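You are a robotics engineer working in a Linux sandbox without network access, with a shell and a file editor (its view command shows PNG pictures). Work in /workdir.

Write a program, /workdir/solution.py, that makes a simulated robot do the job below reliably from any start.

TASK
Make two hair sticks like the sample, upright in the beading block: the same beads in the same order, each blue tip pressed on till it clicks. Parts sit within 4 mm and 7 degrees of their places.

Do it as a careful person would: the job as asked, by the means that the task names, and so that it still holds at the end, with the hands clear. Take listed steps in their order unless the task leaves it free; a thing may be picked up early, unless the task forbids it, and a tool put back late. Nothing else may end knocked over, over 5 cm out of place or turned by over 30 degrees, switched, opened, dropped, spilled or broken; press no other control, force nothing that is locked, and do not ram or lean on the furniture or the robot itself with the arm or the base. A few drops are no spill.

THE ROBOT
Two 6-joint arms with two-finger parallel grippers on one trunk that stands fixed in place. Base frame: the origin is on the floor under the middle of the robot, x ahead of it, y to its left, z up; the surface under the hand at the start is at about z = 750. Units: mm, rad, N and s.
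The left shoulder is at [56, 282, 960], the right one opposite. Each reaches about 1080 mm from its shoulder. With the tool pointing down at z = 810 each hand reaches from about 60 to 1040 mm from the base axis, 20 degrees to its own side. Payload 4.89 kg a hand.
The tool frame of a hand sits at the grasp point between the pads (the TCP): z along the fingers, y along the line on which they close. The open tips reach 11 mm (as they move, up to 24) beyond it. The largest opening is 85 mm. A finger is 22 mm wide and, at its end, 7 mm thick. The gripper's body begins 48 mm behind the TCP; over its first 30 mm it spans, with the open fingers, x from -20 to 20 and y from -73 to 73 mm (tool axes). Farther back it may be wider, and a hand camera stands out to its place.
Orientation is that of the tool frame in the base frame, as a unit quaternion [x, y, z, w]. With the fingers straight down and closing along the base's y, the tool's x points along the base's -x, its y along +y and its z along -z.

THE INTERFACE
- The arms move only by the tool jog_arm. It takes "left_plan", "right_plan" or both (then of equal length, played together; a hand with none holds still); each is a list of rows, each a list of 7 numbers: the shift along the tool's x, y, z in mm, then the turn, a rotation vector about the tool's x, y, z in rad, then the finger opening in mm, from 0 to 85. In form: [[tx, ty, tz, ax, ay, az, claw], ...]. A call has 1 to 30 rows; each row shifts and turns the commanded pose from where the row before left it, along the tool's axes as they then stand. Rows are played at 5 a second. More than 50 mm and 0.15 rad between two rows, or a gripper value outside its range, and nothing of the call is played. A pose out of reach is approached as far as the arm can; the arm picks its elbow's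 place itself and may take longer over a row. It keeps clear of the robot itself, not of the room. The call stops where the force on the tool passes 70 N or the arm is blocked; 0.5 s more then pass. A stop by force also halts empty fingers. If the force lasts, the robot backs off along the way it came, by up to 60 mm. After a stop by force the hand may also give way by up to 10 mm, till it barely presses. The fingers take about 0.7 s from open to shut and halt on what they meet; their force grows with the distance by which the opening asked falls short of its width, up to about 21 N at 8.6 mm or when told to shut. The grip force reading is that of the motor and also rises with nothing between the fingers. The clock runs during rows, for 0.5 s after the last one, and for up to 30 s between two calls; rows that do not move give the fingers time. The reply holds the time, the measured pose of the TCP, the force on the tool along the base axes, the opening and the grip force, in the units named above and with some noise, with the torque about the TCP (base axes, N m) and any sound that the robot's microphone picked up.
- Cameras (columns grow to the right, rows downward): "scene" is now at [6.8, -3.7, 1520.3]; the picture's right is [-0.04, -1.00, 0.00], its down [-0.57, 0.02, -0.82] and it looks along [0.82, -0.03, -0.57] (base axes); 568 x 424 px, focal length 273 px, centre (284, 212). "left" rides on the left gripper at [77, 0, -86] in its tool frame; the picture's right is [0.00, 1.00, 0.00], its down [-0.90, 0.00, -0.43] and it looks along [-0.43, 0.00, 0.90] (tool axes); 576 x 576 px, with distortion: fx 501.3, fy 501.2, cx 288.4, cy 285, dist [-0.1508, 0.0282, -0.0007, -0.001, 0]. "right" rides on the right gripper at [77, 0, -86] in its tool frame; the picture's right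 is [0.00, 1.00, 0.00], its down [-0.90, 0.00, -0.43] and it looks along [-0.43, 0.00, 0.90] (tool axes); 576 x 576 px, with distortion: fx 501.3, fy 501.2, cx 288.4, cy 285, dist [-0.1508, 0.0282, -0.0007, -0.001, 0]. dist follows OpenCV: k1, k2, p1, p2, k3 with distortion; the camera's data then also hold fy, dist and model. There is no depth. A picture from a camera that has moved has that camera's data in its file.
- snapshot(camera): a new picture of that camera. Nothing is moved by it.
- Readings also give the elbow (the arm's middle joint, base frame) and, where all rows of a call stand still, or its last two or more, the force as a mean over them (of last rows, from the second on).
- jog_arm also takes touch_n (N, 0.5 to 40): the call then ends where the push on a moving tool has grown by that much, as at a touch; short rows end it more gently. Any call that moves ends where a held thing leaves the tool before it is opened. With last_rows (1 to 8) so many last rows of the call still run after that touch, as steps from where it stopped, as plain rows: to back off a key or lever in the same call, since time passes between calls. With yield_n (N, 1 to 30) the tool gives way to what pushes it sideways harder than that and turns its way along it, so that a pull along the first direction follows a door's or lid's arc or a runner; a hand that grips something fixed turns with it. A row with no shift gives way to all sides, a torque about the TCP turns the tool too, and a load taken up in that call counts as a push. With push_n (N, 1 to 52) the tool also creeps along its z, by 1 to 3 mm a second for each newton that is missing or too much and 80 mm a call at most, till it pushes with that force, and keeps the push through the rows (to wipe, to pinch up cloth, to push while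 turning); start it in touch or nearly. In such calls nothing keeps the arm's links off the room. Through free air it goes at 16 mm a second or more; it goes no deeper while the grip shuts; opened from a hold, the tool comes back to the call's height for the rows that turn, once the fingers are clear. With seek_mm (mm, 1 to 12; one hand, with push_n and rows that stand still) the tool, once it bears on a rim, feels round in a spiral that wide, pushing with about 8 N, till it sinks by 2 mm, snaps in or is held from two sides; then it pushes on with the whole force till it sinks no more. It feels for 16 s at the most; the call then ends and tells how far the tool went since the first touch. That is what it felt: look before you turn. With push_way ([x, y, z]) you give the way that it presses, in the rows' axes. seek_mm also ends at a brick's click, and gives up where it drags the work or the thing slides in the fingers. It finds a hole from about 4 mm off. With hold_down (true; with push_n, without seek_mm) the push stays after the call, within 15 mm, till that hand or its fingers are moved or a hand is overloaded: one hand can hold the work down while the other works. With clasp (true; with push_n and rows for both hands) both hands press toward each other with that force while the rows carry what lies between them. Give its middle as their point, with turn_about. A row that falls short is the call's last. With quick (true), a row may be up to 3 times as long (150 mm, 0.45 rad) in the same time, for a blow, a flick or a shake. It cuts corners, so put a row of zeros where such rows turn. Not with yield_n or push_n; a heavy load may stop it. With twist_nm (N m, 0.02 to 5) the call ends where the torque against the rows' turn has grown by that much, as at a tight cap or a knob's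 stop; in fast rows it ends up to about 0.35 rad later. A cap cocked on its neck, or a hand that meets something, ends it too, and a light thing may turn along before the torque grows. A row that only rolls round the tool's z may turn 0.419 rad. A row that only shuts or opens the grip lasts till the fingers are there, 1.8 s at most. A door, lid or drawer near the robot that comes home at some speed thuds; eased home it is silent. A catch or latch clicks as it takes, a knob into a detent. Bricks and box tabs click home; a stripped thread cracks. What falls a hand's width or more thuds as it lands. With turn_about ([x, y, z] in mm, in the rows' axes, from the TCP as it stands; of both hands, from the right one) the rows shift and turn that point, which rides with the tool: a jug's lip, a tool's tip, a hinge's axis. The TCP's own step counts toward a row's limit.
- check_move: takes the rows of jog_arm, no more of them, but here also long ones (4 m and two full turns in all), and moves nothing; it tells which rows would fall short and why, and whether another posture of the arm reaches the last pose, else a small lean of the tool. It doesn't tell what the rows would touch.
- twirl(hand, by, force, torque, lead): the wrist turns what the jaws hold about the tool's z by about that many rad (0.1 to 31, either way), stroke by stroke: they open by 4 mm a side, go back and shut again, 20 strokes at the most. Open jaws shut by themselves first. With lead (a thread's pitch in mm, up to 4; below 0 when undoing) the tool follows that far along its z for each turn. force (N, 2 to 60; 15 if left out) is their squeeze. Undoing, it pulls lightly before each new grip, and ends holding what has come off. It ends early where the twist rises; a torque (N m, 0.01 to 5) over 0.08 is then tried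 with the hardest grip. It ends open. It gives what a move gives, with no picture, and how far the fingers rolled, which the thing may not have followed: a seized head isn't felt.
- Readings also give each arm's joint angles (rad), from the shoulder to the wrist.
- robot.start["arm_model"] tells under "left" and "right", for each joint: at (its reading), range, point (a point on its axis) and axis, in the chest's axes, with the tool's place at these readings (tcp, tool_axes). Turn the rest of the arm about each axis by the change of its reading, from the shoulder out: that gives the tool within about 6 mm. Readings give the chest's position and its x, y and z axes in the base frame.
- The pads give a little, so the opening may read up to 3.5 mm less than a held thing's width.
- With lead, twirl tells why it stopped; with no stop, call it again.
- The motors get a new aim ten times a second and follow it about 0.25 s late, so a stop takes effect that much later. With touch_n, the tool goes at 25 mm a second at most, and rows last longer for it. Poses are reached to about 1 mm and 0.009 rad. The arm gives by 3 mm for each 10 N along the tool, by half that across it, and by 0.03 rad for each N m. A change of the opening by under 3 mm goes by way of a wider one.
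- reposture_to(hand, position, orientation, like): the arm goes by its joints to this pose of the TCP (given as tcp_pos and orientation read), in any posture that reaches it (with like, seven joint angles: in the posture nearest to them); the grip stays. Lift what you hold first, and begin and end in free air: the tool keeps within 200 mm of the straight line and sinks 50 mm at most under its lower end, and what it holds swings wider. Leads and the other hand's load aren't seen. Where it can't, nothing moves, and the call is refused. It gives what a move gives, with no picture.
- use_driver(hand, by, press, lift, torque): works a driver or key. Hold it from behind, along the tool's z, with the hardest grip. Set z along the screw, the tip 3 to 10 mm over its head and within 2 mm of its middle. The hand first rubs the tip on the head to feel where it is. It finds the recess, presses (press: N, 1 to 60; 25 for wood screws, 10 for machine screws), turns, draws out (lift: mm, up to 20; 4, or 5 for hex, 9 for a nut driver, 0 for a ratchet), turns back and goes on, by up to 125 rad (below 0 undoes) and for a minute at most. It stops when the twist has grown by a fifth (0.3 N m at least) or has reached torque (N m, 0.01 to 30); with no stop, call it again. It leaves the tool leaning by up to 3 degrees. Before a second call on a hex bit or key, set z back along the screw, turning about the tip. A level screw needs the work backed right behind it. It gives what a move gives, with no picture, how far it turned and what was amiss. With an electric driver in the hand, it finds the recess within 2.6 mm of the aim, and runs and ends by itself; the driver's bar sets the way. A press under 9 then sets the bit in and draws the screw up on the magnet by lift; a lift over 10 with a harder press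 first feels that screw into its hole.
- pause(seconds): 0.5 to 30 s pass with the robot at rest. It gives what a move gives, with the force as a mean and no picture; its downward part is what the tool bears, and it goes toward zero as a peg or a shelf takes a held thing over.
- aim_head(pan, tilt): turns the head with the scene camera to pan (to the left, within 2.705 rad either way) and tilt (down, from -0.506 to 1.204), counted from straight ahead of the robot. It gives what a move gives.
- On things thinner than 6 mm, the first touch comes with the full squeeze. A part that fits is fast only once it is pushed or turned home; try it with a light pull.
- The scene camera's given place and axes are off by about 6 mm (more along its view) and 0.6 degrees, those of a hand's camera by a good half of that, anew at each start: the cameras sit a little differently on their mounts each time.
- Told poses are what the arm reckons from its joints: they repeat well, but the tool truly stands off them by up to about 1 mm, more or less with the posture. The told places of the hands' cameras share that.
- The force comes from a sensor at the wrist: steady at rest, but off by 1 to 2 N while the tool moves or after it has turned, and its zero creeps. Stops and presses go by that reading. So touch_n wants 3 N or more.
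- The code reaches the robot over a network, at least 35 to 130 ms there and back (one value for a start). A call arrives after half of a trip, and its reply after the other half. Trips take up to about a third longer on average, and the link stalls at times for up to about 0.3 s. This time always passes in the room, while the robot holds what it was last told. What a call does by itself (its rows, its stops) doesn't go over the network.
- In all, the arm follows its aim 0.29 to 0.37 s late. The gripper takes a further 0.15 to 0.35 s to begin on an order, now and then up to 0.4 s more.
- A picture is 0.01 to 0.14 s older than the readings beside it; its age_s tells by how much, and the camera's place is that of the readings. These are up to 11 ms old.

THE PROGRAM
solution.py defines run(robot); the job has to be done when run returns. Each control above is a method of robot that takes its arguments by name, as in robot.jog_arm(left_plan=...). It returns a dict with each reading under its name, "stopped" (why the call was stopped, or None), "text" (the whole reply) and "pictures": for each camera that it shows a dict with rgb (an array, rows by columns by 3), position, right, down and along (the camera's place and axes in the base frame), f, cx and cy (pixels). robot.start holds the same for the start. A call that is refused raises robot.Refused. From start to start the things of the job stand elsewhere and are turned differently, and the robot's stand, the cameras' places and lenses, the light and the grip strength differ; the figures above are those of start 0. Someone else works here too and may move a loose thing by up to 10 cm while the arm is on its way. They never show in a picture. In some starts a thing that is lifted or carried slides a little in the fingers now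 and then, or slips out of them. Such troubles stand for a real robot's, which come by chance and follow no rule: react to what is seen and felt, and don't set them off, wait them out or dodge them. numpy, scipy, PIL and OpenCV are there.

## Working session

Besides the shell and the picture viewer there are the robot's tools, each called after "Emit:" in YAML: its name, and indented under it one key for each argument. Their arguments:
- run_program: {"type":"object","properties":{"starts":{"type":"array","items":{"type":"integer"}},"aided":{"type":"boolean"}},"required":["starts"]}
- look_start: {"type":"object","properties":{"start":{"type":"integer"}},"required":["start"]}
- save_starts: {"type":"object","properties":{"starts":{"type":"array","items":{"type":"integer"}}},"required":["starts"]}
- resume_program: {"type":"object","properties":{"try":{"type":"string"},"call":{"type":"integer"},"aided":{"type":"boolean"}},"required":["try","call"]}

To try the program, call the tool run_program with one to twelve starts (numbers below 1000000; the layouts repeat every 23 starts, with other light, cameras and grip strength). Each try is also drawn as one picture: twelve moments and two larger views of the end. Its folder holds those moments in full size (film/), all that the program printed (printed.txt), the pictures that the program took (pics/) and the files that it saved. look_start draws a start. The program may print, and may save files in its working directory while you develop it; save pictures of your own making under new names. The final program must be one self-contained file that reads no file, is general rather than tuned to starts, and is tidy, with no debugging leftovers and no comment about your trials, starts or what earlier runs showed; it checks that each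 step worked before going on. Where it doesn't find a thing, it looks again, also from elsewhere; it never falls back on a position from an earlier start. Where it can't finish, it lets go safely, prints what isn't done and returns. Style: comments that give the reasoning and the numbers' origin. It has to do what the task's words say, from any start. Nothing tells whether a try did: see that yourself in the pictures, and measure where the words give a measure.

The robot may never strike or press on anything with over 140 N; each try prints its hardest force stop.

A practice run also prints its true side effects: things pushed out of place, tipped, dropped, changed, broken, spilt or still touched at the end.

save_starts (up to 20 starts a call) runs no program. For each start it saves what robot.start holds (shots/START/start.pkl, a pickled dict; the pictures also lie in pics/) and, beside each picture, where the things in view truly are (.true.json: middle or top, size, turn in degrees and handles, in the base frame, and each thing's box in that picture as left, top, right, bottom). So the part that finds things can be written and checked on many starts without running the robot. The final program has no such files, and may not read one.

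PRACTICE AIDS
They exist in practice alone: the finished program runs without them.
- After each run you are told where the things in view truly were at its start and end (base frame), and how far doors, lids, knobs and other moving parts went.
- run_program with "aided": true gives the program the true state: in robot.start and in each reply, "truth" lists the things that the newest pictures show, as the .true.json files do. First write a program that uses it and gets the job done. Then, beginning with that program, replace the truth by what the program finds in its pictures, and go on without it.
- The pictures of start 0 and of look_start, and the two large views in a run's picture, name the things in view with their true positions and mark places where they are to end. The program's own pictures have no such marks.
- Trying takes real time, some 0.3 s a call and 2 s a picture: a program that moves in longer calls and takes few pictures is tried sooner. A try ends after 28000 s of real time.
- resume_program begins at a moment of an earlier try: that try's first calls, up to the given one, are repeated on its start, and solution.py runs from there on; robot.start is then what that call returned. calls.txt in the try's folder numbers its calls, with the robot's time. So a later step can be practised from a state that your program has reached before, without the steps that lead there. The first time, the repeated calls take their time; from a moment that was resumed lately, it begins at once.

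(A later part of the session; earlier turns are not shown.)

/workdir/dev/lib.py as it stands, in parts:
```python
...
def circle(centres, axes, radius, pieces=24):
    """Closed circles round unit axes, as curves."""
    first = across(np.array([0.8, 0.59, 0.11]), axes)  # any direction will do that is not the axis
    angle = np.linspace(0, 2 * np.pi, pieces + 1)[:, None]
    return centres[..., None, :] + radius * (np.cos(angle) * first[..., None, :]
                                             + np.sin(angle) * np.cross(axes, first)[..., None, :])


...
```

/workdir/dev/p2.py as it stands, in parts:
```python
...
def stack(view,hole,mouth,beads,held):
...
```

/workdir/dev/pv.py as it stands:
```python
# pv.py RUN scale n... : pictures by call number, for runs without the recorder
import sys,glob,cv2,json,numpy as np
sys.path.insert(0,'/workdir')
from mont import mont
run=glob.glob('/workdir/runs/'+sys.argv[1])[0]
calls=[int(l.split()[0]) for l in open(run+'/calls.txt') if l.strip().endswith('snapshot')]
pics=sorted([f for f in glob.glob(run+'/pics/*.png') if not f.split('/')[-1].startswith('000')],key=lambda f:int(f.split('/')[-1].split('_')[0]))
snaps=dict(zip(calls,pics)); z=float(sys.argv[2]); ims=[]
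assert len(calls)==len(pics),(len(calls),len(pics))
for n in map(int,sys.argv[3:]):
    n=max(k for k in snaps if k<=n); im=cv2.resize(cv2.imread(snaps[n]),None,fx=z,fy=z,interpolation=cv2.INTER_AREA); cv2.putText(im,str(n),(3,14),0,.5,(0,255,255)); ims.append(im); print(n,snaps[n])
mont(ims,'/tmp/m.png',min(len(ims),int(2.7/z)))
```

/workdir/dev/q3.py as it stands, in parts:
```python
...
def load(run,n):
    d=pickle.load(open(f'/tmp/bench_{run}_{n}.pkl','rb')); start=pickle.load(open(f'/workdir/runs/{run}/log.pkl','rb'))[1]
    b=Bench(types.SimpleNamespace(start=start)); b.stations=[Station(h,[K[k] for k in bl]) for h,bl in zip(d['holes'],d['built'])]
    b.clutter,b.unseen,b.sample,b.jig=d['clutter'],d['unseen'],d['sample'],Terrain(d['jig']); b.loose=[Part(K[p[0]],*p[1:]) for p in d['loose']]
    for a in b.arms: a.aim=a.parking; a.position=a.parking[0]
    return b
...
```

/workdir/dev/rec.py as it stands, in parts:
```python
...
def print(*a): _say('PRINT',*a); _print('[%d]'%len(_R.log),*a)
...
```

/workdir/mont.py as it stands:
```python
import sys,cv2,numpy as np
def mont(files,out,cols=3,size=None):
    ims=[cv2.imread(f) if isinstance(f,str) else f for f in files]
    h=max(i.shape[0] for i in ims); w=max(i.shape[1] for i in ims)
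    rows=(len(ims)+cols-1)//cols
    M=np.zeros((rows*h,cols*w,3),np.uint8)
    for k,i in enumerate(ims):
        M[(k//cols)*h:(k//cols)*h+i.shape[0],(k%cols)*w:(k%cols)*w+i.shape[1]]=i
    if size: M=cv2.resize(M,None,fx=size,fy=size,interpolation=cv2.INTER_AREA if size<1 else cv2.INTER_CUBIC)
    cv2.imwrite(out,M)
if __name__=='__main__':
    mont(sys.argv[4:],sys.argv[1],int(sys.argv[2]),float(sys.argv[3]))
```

View /tmp/m.png

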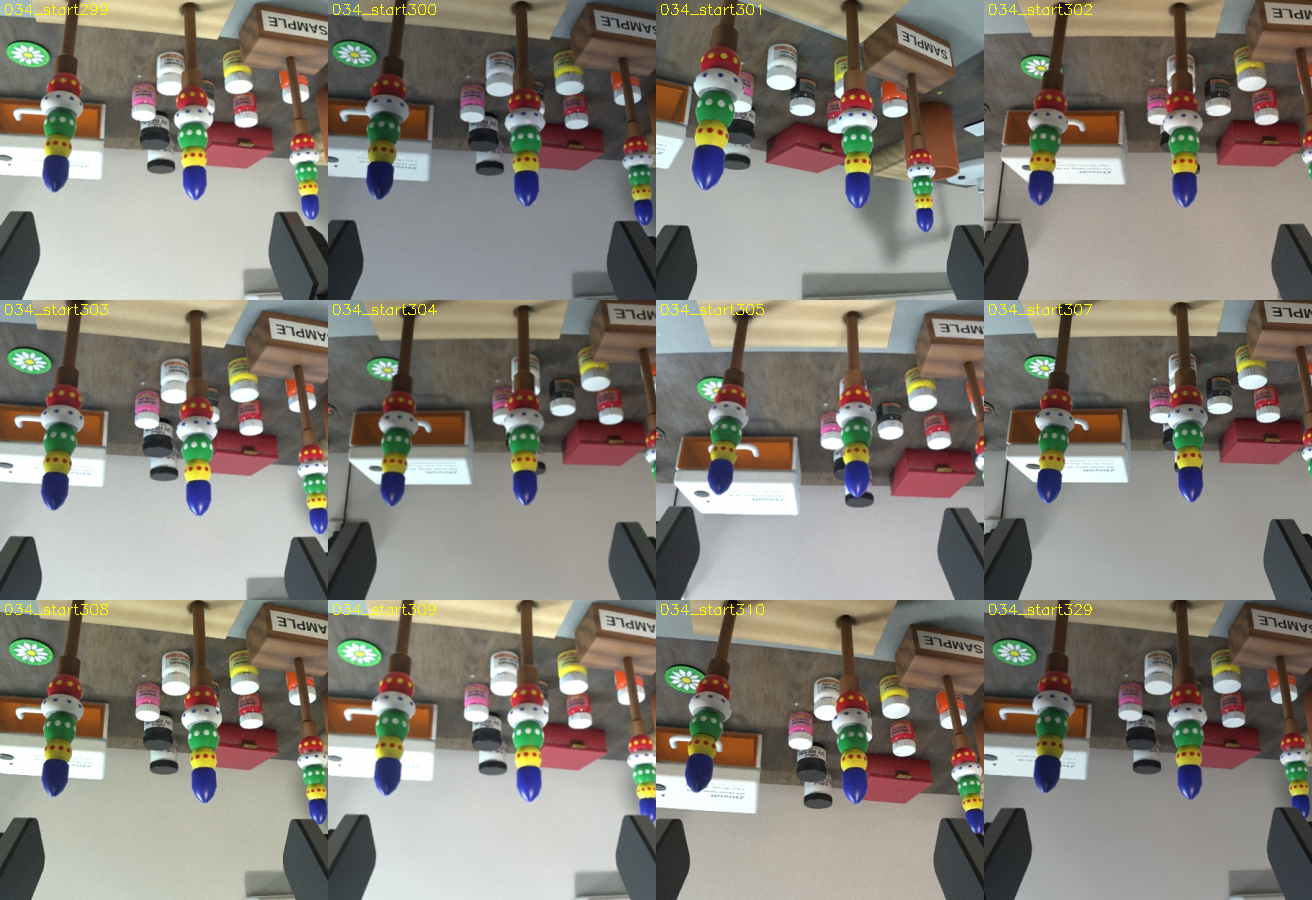

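```bash
cd /workdir && cat > /tmp/t2.py <<'EOF'
import glob,json,numpy as np,cv2,sys
sys.path.insert(0,'/workdir')
from mont import mont
run='/workdir/runs/034_start302'
calls=[int(l.split()[0]) for l in open(run+'/calls.txt') if l.strip().endswith('snapshot')]
pics=sorted([f for f in glob.glob(run+'/pics/*.png') if not f.split('/')[-1].startswith('000')],key=lambda f:int(f.split('/')[-1].split('_')[0]))
for n,f in zip(calls,pics):
    d=json.load(open(f[:-4]+'.json')); p=np.array(d['position']); a=np.array(d['along'])
    v=np.array([765,-395,753.])-p; z=v@a; u=d['f']*v@np.array(d['right'])/z; w=d['f']*v@np.array(d['down'])/z
    t=p+a*(755-p[2])/a[2]
    if n>380 or (z>0 and abs(u)<300 and abs(w)<300): print(n,f.split('/')[-1][:-4],t[:2].round(),int(p[2]),'*' if z>0 and abs(u)<300 and abs(w)<300 else '',end=' | ')
EOF
python3 /tmp/t2.py
```

```text
6 007_right [ 729. -199.] 1147 * | 14 018_right [ 828. -200.] 1145 * | 45 058_right [891. -48.] 1256 * | 49 064_right [ 530. -483.] 1351 * | 51 066_right [ 520. -424.] 1351 * | 53 068_right [ 577. -445.] 1351 * | 55 071_right [ 833. -365.] 1200 * | 57 073_right [ 802. -312.] 1200 * | 59 075_right [ 863. -312.] 1200 * | 67 085_right [775. -85.] 1171 * | 381 426_left [898. -72.] 1087  | 383 428_left [ 848. -108.] 1088  | 386 431_left [ 896. -121.] 1078  | 407 452_right [1350. -152.] 983  | 409 454_right [1345. -195.] 984  | 411 457_right [1232. -153.] 948  | 413 459_right [1359. -154.] 986  | 415 461_right [1352. -196.] 986  | 417 463_right [1252. -157.] 949  | 419 465_right [ 768. -235.] 950  | 421 467_right [ 721. -291.] 950 * | 423 469_right [ 696. -223.] 951  | 426 472_right [ 705. -232.] 933  | 431 477_right [ 706. -233.] 933  | 437 484_right [ 756. -125.] 1112  | 439 486_right [802. -86.] 1111  | 441 488_right [ 816. -149.]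 1097  | 443 490_right [737. -88.] 954  | 445 492_right [784. -32.] 954  | 447 494_right [ 809. -102.] 946  | 451 498_right [778. -81.] 900  | 456 503_right [778. -80.] 900  | 459 507_right [937. -95.] 1070  | 461 509_right [973. -46.] 1071  | 464 512_right [1005. -105.] 1062  | 472 520_right [1322.  176.] 983  | 474 522_right [1338.  135.] 984  | 476 524_right [1221.  118.] 948  | 479 527_right [ 928. -258.] 949  | 481 529_right [ 856. -245.] 949  | 483 531_right [ 902. -190.] 949  | 486 535_right [ 907. -193.] 937  | 491 540_right [ 907. -193.] 936  | 494 543_right [911.  20.] 1091  | 496 545_right [851.  32.] 1091  | 499 548_right [889.  57.] 1076  | 504 553_right [894. -47.] 1113  | 506 555_right [838. -26.] 1114  | 508 557_right [885.  14.] 1121  | 510 559_right [1320.  176.] 984  | 512 561_right [1334.  134.] 984  | 514 563_right [1216.  114.] 948  | 517 567_right [ 946. -298.] 947  | 519 569_right [ 992. -244.] 948  | 521 571_right [1017. -312.] 939  | 523 573_right [ 956. -303.] 1120 * | 525 575_right [ 986. -251.] 1120  | 527 577_right [1015. -302.] 1120 * | 529 579_right [ 953. -304.] 946  | 531 581_right [ 989. -241.] 946  | 533 583_right [1026. -305.] 947  | 535 585_right [ 959. -301.] 1120 * | 537 587_right [ 989. -248.] 1120  | 539 589_right [1020. -301.] 1121 * | 541 591_right [ 953. -305.] 946  | 543 593_right [ 989. -241.] 946  | 545 595_right [1026. -305.] 946  | 547 597_right [ 959. -301.] 1120 * | 549 599_right [ 989. -248.] 1120  | 551 601_right [1020. -301.] 1120 * | 553 603_right [ 820. -524.] 932  | 555 605_right [ 857. -461.] 931  | 557 607_right [ 895. -525.] 950  | 561 612_left [905. 152.] 938  | 563 614_left [961. 199.] 938  | 565 616_left [975. 125.] 957  | 567 618_left [951. 153.] 1066  | 569 620_left [1046.  233.] 1066  | 571 622_left [1068.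  111.] 1081  | 573 624_left [891. -27.] 1119  | 575 626_left [937.  12.] 1119  | 577 628_left [948. -49.] 1120  | 581 632_right [1036. -201.] 942  | 583 634_right [ 988. -146.] 943  | 585 636_right [1061. -133.] 951  | 587 638_right [796. -64.] 1148  | 589 641_right [736. -75.] 1148  | 591 643_right [757. -15.] 1163  | 594 646_left [801. 236.] 1198  | 596 648_left [843. 284.] 1198  | 598 650_left [863. 224.] 1191  | 601 653_right [ 859. -354.] 1192 * | 603 655_right [ 800. -344.] 1192 * | 605 657_right [ 839. -297.] 1200 * | 608 660_right [ 850. -465.] 993 * | 610 662_right [ 933. -513.] 993  | 612 664_right [ 847. -566.] 960 * | 615 667_left [514. 336.] 1333  | 617 669_left [552. 382.] 1333  | 619 671_left [574. 325.] 1318  | 621 673_left [763. 210.] 944  | 623 676_left [809. 265.] 945  | 625 678_left [835. 195.] 928  | 627 680_left [489. -44.] 1347  | 629 682_left [547. -24.] 1347  | 631 684_left [536. -84.] 1340  | 634 687_right [ 505. -452.] 1333 * | 636 689_right [ 559. -420.] 1332 * | 638 691_right [ 560. -484.] 1319 * | 640 693_right [ 674. -635.] 940  | 642 695_right [ 737. -599.] 941  | 644 697_right [ 738. -674.] 924  | 647 700_right [ 680. -651.] 928  | 652 705_right [ 679. -651.] 928  | 653 706_right [ 679. -651.] 927  | 662 716_right [ 780. -254.] 940  | 664 718_right [ 717. -289.] 941  | 666 720_right [ 715. -214.] 958  | 669 723_right [ 723. -222.] 935  | 674 728_right [ 723. -222.] 935  | 677 731_right [899. -54.] 1091  | 679 733_right [922.   1.] 1092  | 682 736_right [944. -39.] 1078  | 690 745_right [1319.  174.] 983  | 692 747_right [1333.  133.] 983  | 694 749_right [1217.  114.] 948  | 697 752_right [ 934. -170.] 946  | 699 754_right [ 862. -158.] 946  | 701 756_right [ 908. -101.] 955  | 704 759_right [ 903. -105.] 936  | 709 764_right [ 903. -105.]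 936  | 712 767_right [911.  21.] 1090  | 714 769_right [851.  32.] 1090  | 717 772_right [893.  61.] 1080  | 725 781_right [1359.   10.] 983  | 727 783_right [1361.  -33.] 983  | 729 785_right [1243.   -7.] 948  | 732 788_right [ 925. -296.] 949  | 734 790_right [ 853. -283.] 950  | 736 792_right [ 899. -227.] 949  | 739 795_right [ 910. -232.] 936  | 744 800_right [ 910. -232.] 936  | 747 803_right [910.  20.] 1091  | 749 805_right [852.  33.] 1091  | 752 808_right [891.  57.] 1078  | 760 816_right [1356.   12.] 983  | 762 818_right [1359.  -31.] 984  | 764 820_right [1242.  -11.] 948  | 766 823_right [ 860. -266.] 952 * | 768 825_right [ 787. -279.] 952 * | 770 827_right [ 812. -209.] 952  | 773 830_right [ 817. -221.] 933  | 778 835_right [ 817. -222.] 932  | 781 838_right [896. -32.] 1087  | 783 840_right [848.   3.] 1087  | 786 843_right [896.  11.] 1075  | 805 862_right [1360.   11.] 984  | 807 864_right [1360.  -32.] 984  | 809 866_right [1241.  -11.] 948  | 811 868_right [1363.   15.] 986  | 813 870_right [1363.  -29.] 986  | 815 872_right [1245.  -11.] 951  | 
```

```bash
cd /workdir && python3 dev/pv.py 034_start302 0.65 53 55 421 523 601 608 636 766
```

```text
53 /workdir/runs/034_start302/pics/068_right.png
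55 /workdir/runs/034_start302/pics/071_right.png
421 /workdir/runs/034_start302/pics/467_right.png
523 /workdir/runs/034_start302/pics/573_right.png
601 /workdir/runs/034_start302/pics/653_right.png
608 /workdir/runs/034_start302/pics/660_right.png
636 /workdir/runs/034_start302/pics/689_right.png
766 /workdir/runs/034_start302/pics/823_right.png
```

View /tmp/m.png

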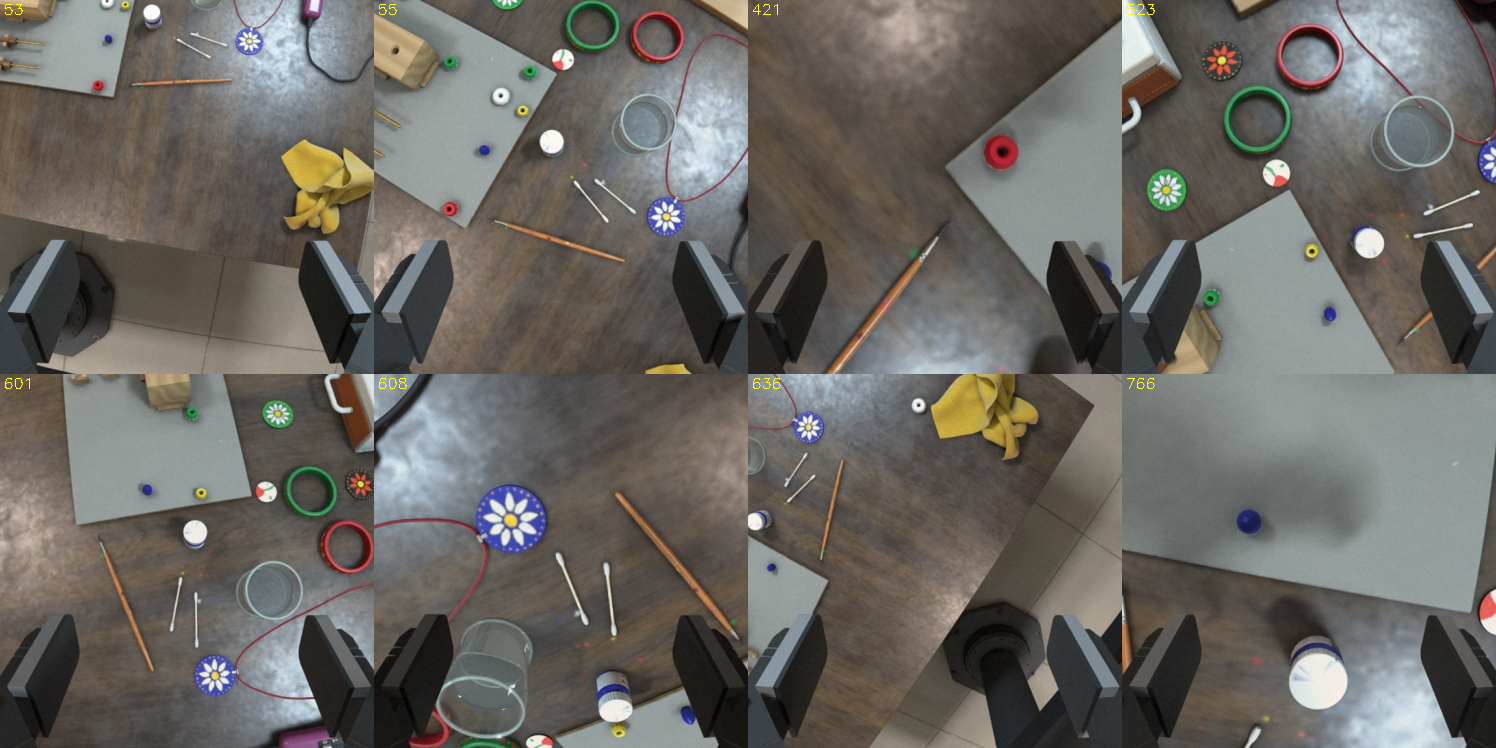

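```bash
cd /workdir && cat > /tmp/t3.py <<'EOF'
import glob,json,numpy as np,cv2,sys
sys.path.insert(0,'/workdir')
from mont import mont
run='/workdir/runs/034_start302'
calls=[int(l.split()[0]) for l in open(run+'/calls.txt') if l.strip().endswith('snapshot')]
pics=sorted([f for f in glob.glob(run+'/pics/*.png') if not f.split('/')[-1].startswith('000')],key=lambda f:int(f.split('/')[-1].split('_')[0]))
S=dict(zip(calls,pics)); ims=[]
for n in map(int,sys.argv[1:]):
    f=S[n]; d=json.load(open(f[:-4]+'.json')); p=np.array(d['position'])
    X,Y=np.meshgrid(np.arange(950,630,-1.),np.arange(-220,-560,-1.),indexing='ij')
    v=np.stack([X,Y,X*0+753],-1)-p; z=v@np.array(d['along']); u=v@np.array(d['right'])/z; w=v@np.array(d['down'])/z
    r=u*u+w*w; k=1+d['dist'][0]*r+d['dist'][1]*r*r
    im=cv2.remap(cv2.imread(f),(d['cx']+d['f']*u*k).astype('f4'),(d['cy']+d['f']*w*k).astype('f4'),1)
    cv2.circle(im,(175,185),3,(0,255,0)); cv2.putText(im,str(n),(3,14),0,.5,(0,255,255)); ims.append(im)
mont(ims,'/tmp/m.png',4)
EOF
python3 /tmp/t3.py 55 421 601 636 664 766 768 773; ls runs/034_start302/film
```

```text
00_0s.png
01_50s.png
02_96s.png
03_189s.png
04_278s.png
05_402s.png
06_556s.png
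07_768s.png
08_1007s.png
09_1244s.png
10_1458s.png
11_1620s.png
```

View /tmp/m.png

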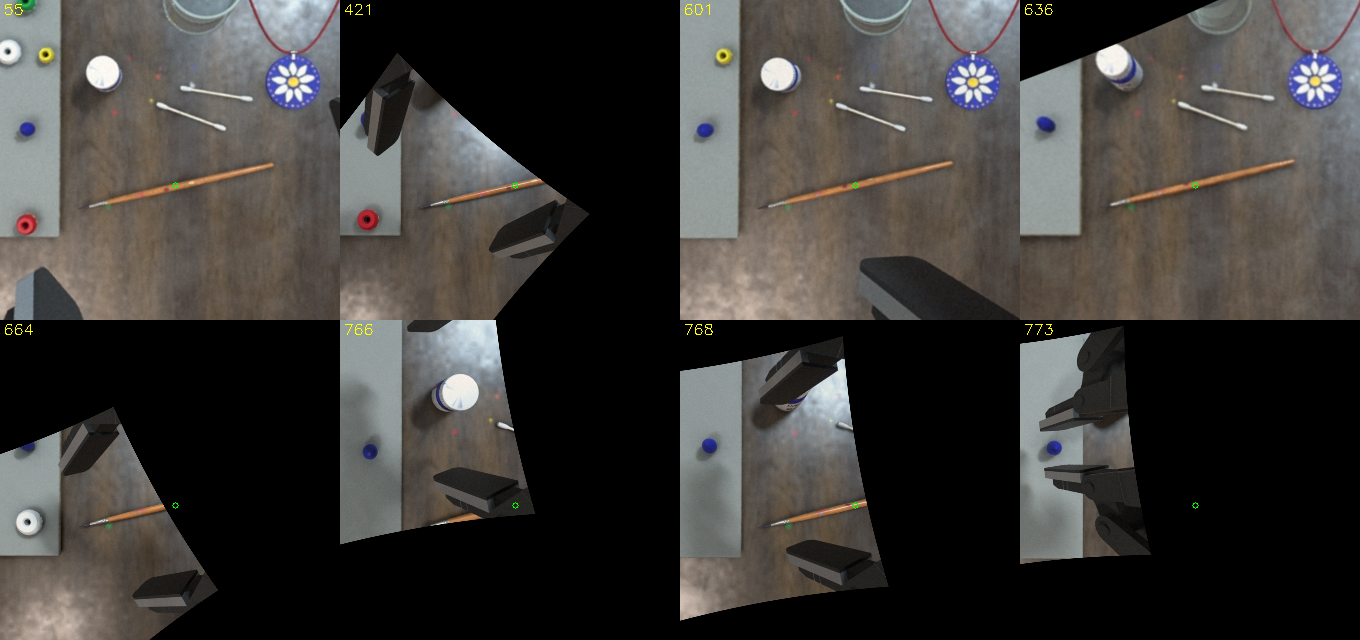

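View /workdir/runs/034_start302/film.png

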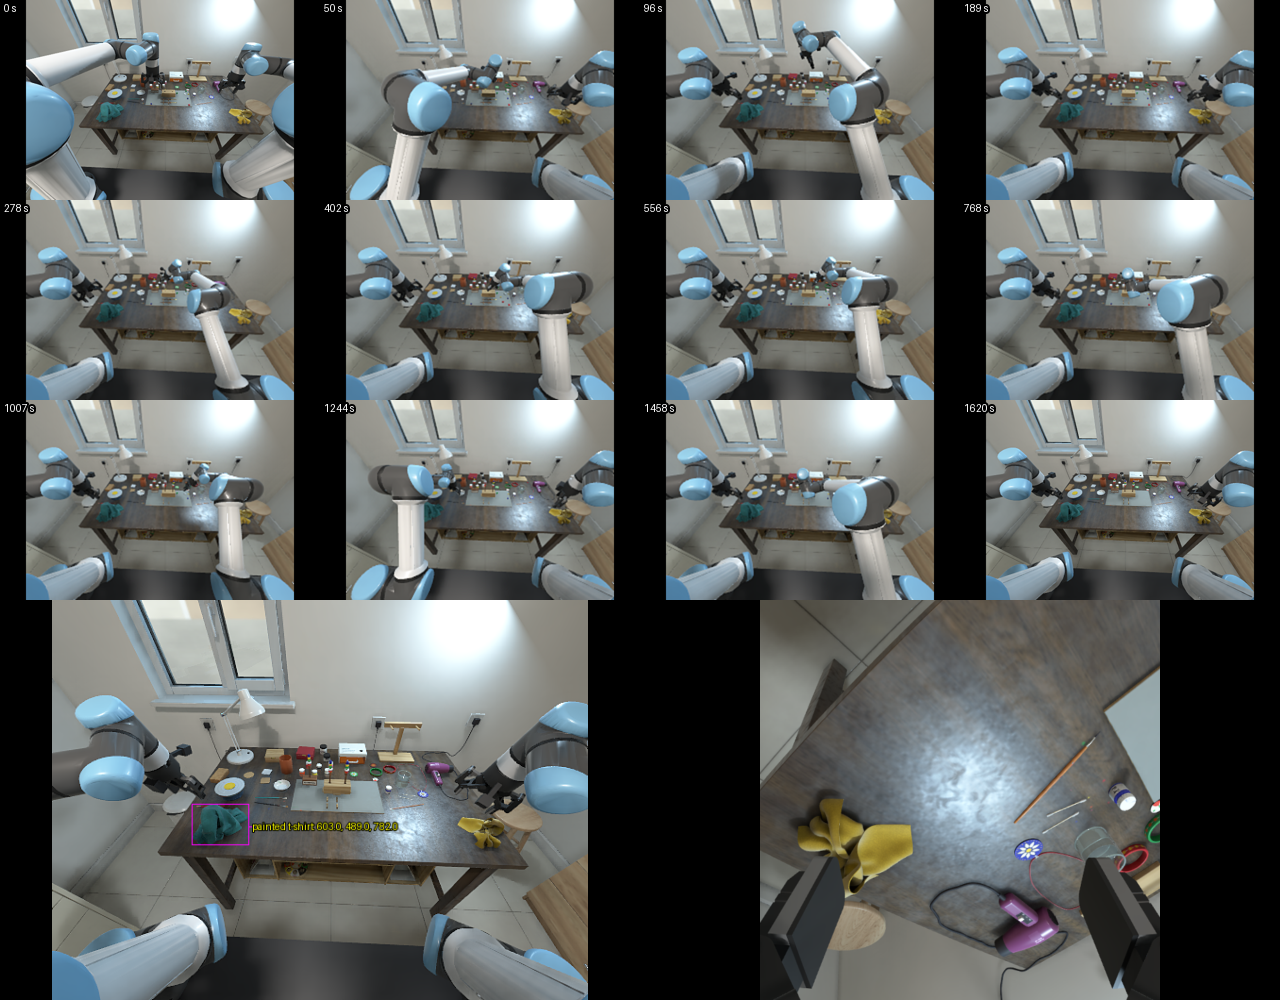

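```bash
cd /workdir && sed -e 's/\[765,-395,753.\]/[790,285,753.]/' -e 's/n>380 or //' /tmp/t2.py > /tmp/t2b.py && python3 /tmp/t2b.py; echo; grep -rh -o '"name": "[a-z ]*brush"' shots 2>/dev/null | sort | uniq -c
```

```text
3 003_left [730.  59.] 1146 * | 9 011_left [731. 300.] 1145 * | 11 014_left [829.  60.] 1145 * | 17 022_left [829. 299.] 1146 * | 19 024_left [591.  58.] 1146 * | 37 048_right [887. -36.] 1130 * | 41 053_right [893. -27.] 1112 * | 71 089_right [785. -22.] 1170 * | 80 100_left [803. 237.] 1199 * | 82 102_left [841. 283.] 1199 * | 84 104_left [861. 226.] 1200 * | 86 107_left [520. 326.] 1348 * | 88 109_left [541. 383.] 1349 * | 90 111_left [579. 336.] 1350 * | 100 123_left [881.  73.] 1204 * | 102 125_left [928. 112.] 1205 * | 264 302_left [782. 257.] 942 * | 266 305_left [838. 210.] 942 * | 268 307_left [770. 185.] 943 * | 271 310_left [774. 209.] 919 * | 276 315_left [774. 209.] 919 * | 494 543_right [911.  20.] 1091 * | 496 545_right [851.  32.] 1091 * | 499 548_right [889.  57.] 1076 * | 508 557_right [885.  14.] 1121 * | 591 643_right [757. -15.] 1163 * | 594 646_left [801. 236.] 1198 * | 596 648_left [843. 284.] 1198 * | 598 650_left [863. 224.] 1191 * | 615 667_left [514. 336.] 1333 * | 617 669_left [552. 382.] 1333 * | 619 671_left [574. 325.] 1318 * | 621 673_left [763. 210.] 944 * | 623 676_left [809. 265.] 945 * | 625 678_left [835. 195.] 928 * | 629 682_left [547. -24.] 1347 * | 631 684_left [536. -84.] 1340 * | 712 767_right [911.  21.] 1090 * | 714 769_right [851.  32.] 1090 * | 717 772_right [893.  61.] 1080 * | 747 803_right [910.  20.] 1091 * | 749 805_right [852.  33.] 1091 * | 752 808_right [891.  57.] 1078 * | 
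     63 "name": "flat paint brush"
     42 "name": "resin brush"
     69 "name": "wooden liner brush"
```

```bash
cd /workdir && sed -e 's/np.arange(-220,-560,-1.)/np.arange(440,100,-1.)/' -e 's/np.arange(950,630,-1.)/np.arange(960,680,-1.)/' -e 's/cv2.circle(im,(175,185),3,(0,255,0)); //' /tmp/t3.py > /tmp/t3b.py && python3 /tmp/t3b.py 9 82 102 264 266 271 276 596 && cp /tmp/m.png /tmp/m1.png && python3 dev/pv.py 034_start302 0.85 264 271 276
```

```text
264 /workdir/runs/034_start302/pics/302_left.png
271 /workdir/runs/034_start302/pics/310_left.png
276 /workdir/runs/034_start302/pics/315_left.png
```

View /tmp/m1.png

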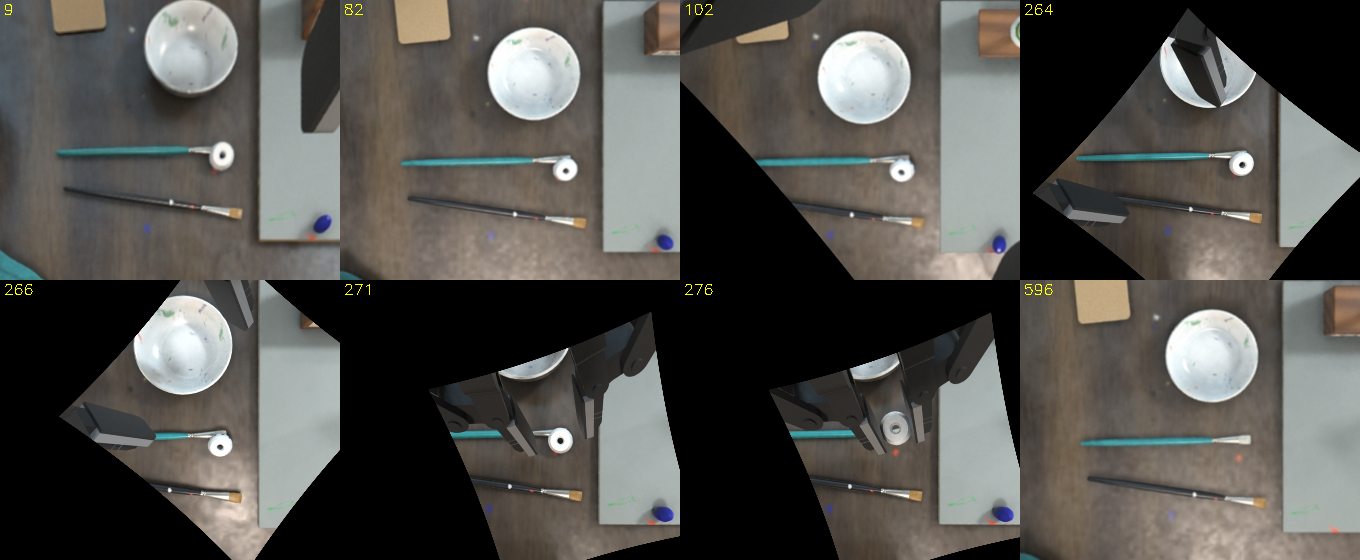

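View /tmp/m.png

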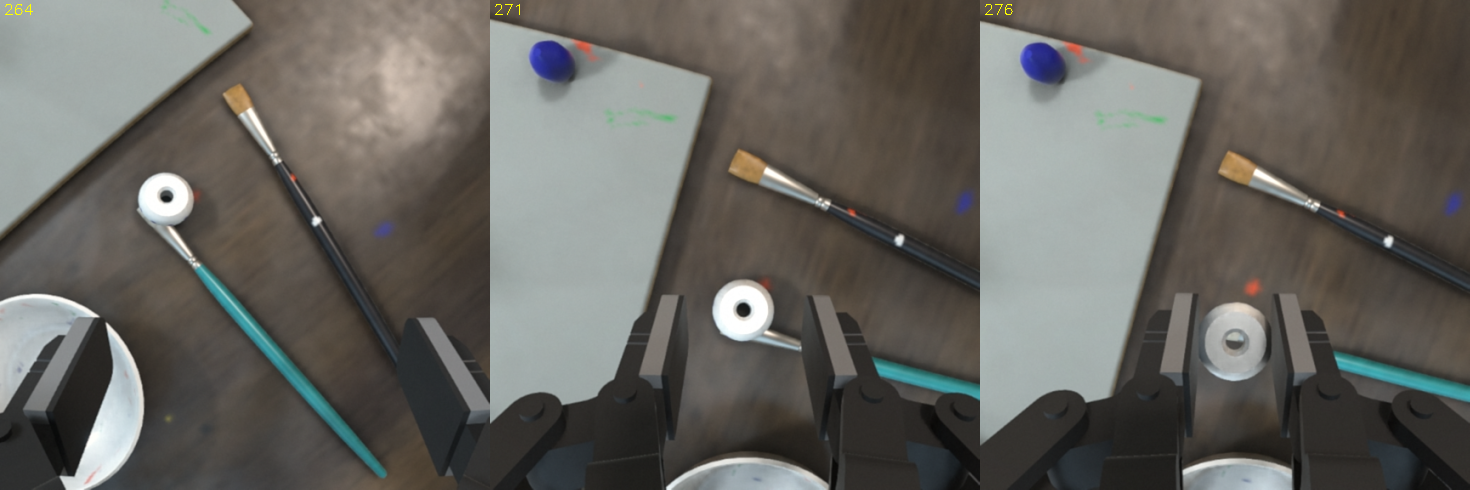

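```bash
cd /workdir && sed -e 's/np.arange(-220,-560,-1.)/np.arange(-290,-510,-1\/3)/' -e 's/np.arange(950,630,-1.)/np.arange(800,728,-1\/3)/' -e 's/cv2.circle(im,(175,185),3,(0,255,0)); //' -e "s/m.png',4/m.png',2/" /tmp/t3.py > /tmp/t3c.py && python3 /tmp/t3c.py 55 601 57 603 421 664 523 608; awk '$1>=486 && $1<=524' runs/034_start302/calls.txt | tr '\n' ';'; python3 dev/pv.py 034_start302 0.45 491 494 496 499 504 517 >/dev/null && cp /tmp/m.png /tmp/m1.png; python3 /tmp/t3c.py 55 601 57 603 421 664 523 608
```

```text
486 1009.1 s snapshot;487 1011.6 s jog_arm;488 1013.4 s jog_arm;489 1015.2 s jog_arm;490 1016.8 s jog_arm;491 1016.9 s snapshot;492 1024.5 s jog_arm;493 1027.9 s jog_arm;494 1028.0 s snapshot;495 1030.4 s jog_arm;496 1030.5 s snapshot;497 1033.1 s jog_arm;498 1034.5 s jog_arm;499 1034.5 s snapshot;500 1036.1 s jog_arm;501 1037.8 s jog_arm;502 1039.8 s jog_arm;503 1041.8 s jog_arm;504 1041.8 s snapshot;505 1043.5 s jog_arm;506 1043.6 s snapshot;507 1045.2 s jog_arm;508 1045.3 s snapshot;509 1052.1 s jog_arm;510 1052.2 s snapshot;511 1053.6 s jog_arm;512 1053.7 s snapshot;513 1055.1 s jog_arm;514 1055.2 s snapshot;515 1063.2 s jog_arm;516 1065.4 s jog_arm;517 1065.5 s snapshot;518 1067.1 s jog_arm;519 1067.2 s snapshot;520 1068.8 s jog_arm;521 1068.9 s snapshot;522 1072.7 s jog_arm;523 1072.8 s snapshot;524 1074.4 s jog_arm;
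```

View /tmp/m.png

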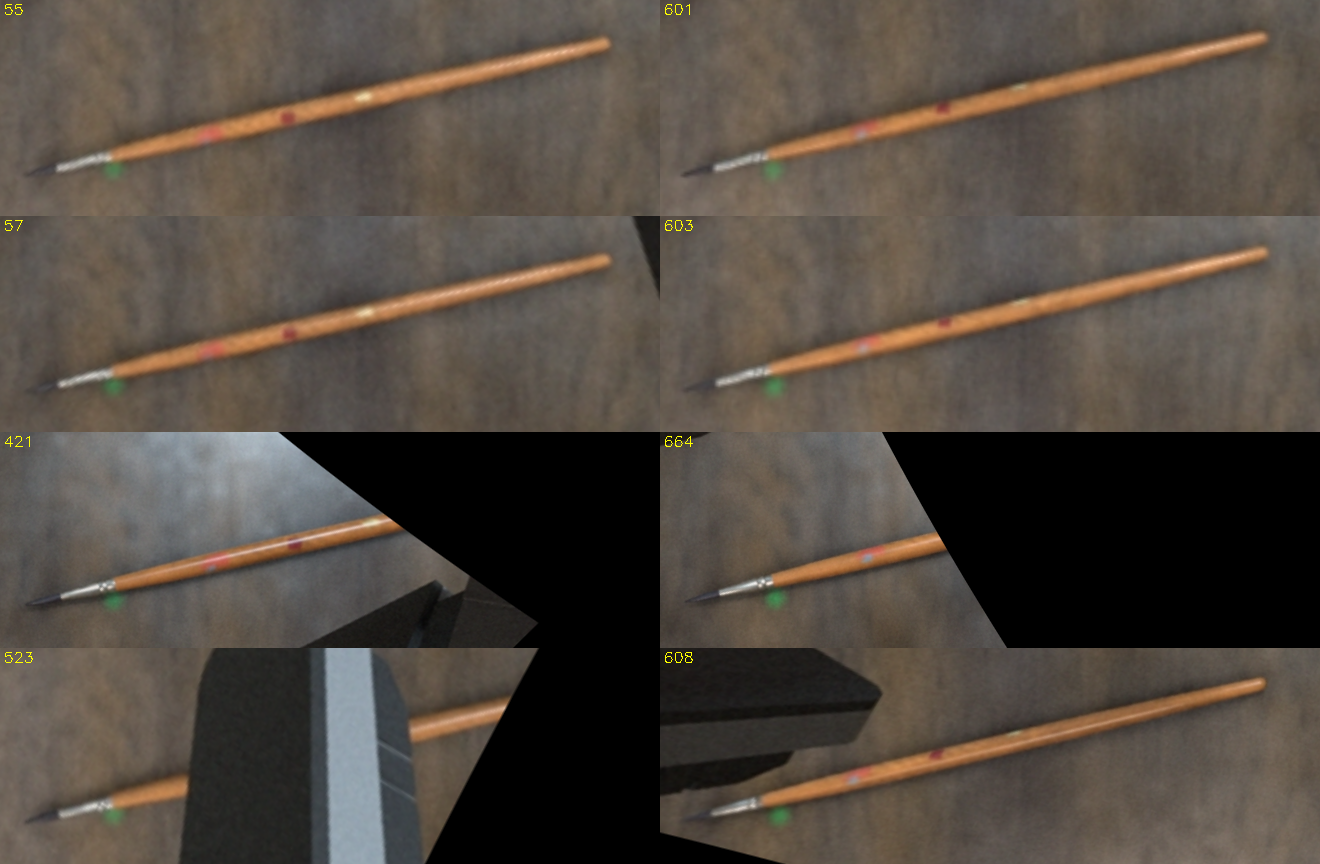

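View /tmp/m1.png

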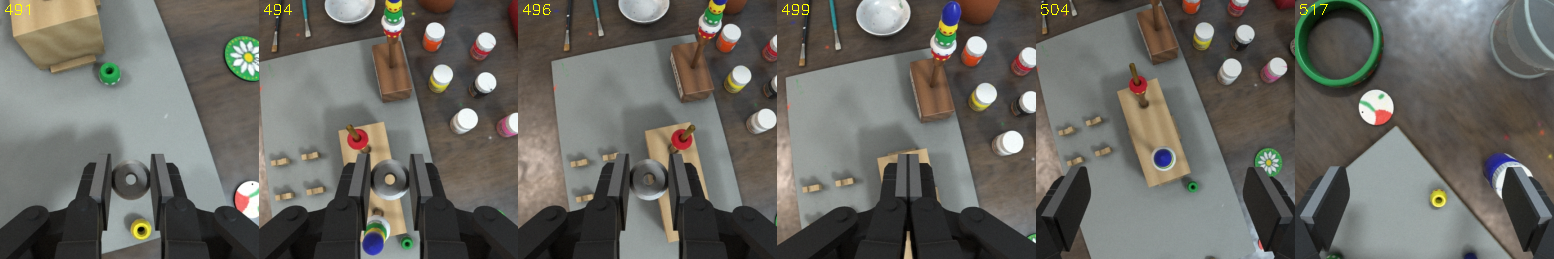

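```bash
cd /workdir && cmp solution.py runs/034_start329/solution.py && cmp solution.py runs/033_start288/solution.py && echo "identical to both batches"; grep -n -i "open(\|pickle\|imwrite\|imread\|truth\|debug\|todo\|trial\b\|start [0-9]\|earlier run" solution.py; grep -n "print(" solution.py; echo "slips:"; grep -c "slipped out\|left the tool" runs/03[34]_*/printed.txt | grep -v ":0"; echo "other setbacks:"; cat runs/03[34]_*/printed.txt | grep Trying | grep -v "slipped out\|left the tool" | sed 's/the [a-z]* \(bead\|tip\) is no longer/X is no longer/' | sort | uniq -c
```

```text
identical to both batches
2021:            print(f"Trying again: {setback}.")
2092:    print("The sample, from the collar up:", ", ".join(kind.name for kind in order))
2096:        print(f"Going on: {setback}.")
2125:        print(f"Not done: {what}: {why}.")
2127:        print("Both hair sticks stand finished in the block.")
slips:
runs/033_start292/printed.txt:2
runs/033_start294/printed.txt:1
runs/033_start295/printed.txt:1
runs/033_start306/printed.txt:2
runs/034_start300/printed.txt:1
runs/034_start301/printed.txt:2
runs/034_start302/printed.txt:2
runs/034_start307/printed.txt:1
runs/034_start309/printed.txt:1
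other setbacks:
     10 Trying again: X is no longer where it was.
      2 Trying again: the blue tip did not go in place.
      1 Trying again: the fingers closed to 0.0 mm, which is not the yellow bead.
      1 Trying again: the yellow bead did not go in place.
      1 Trying again: the yellow bead has slid too far in the fingers.
```

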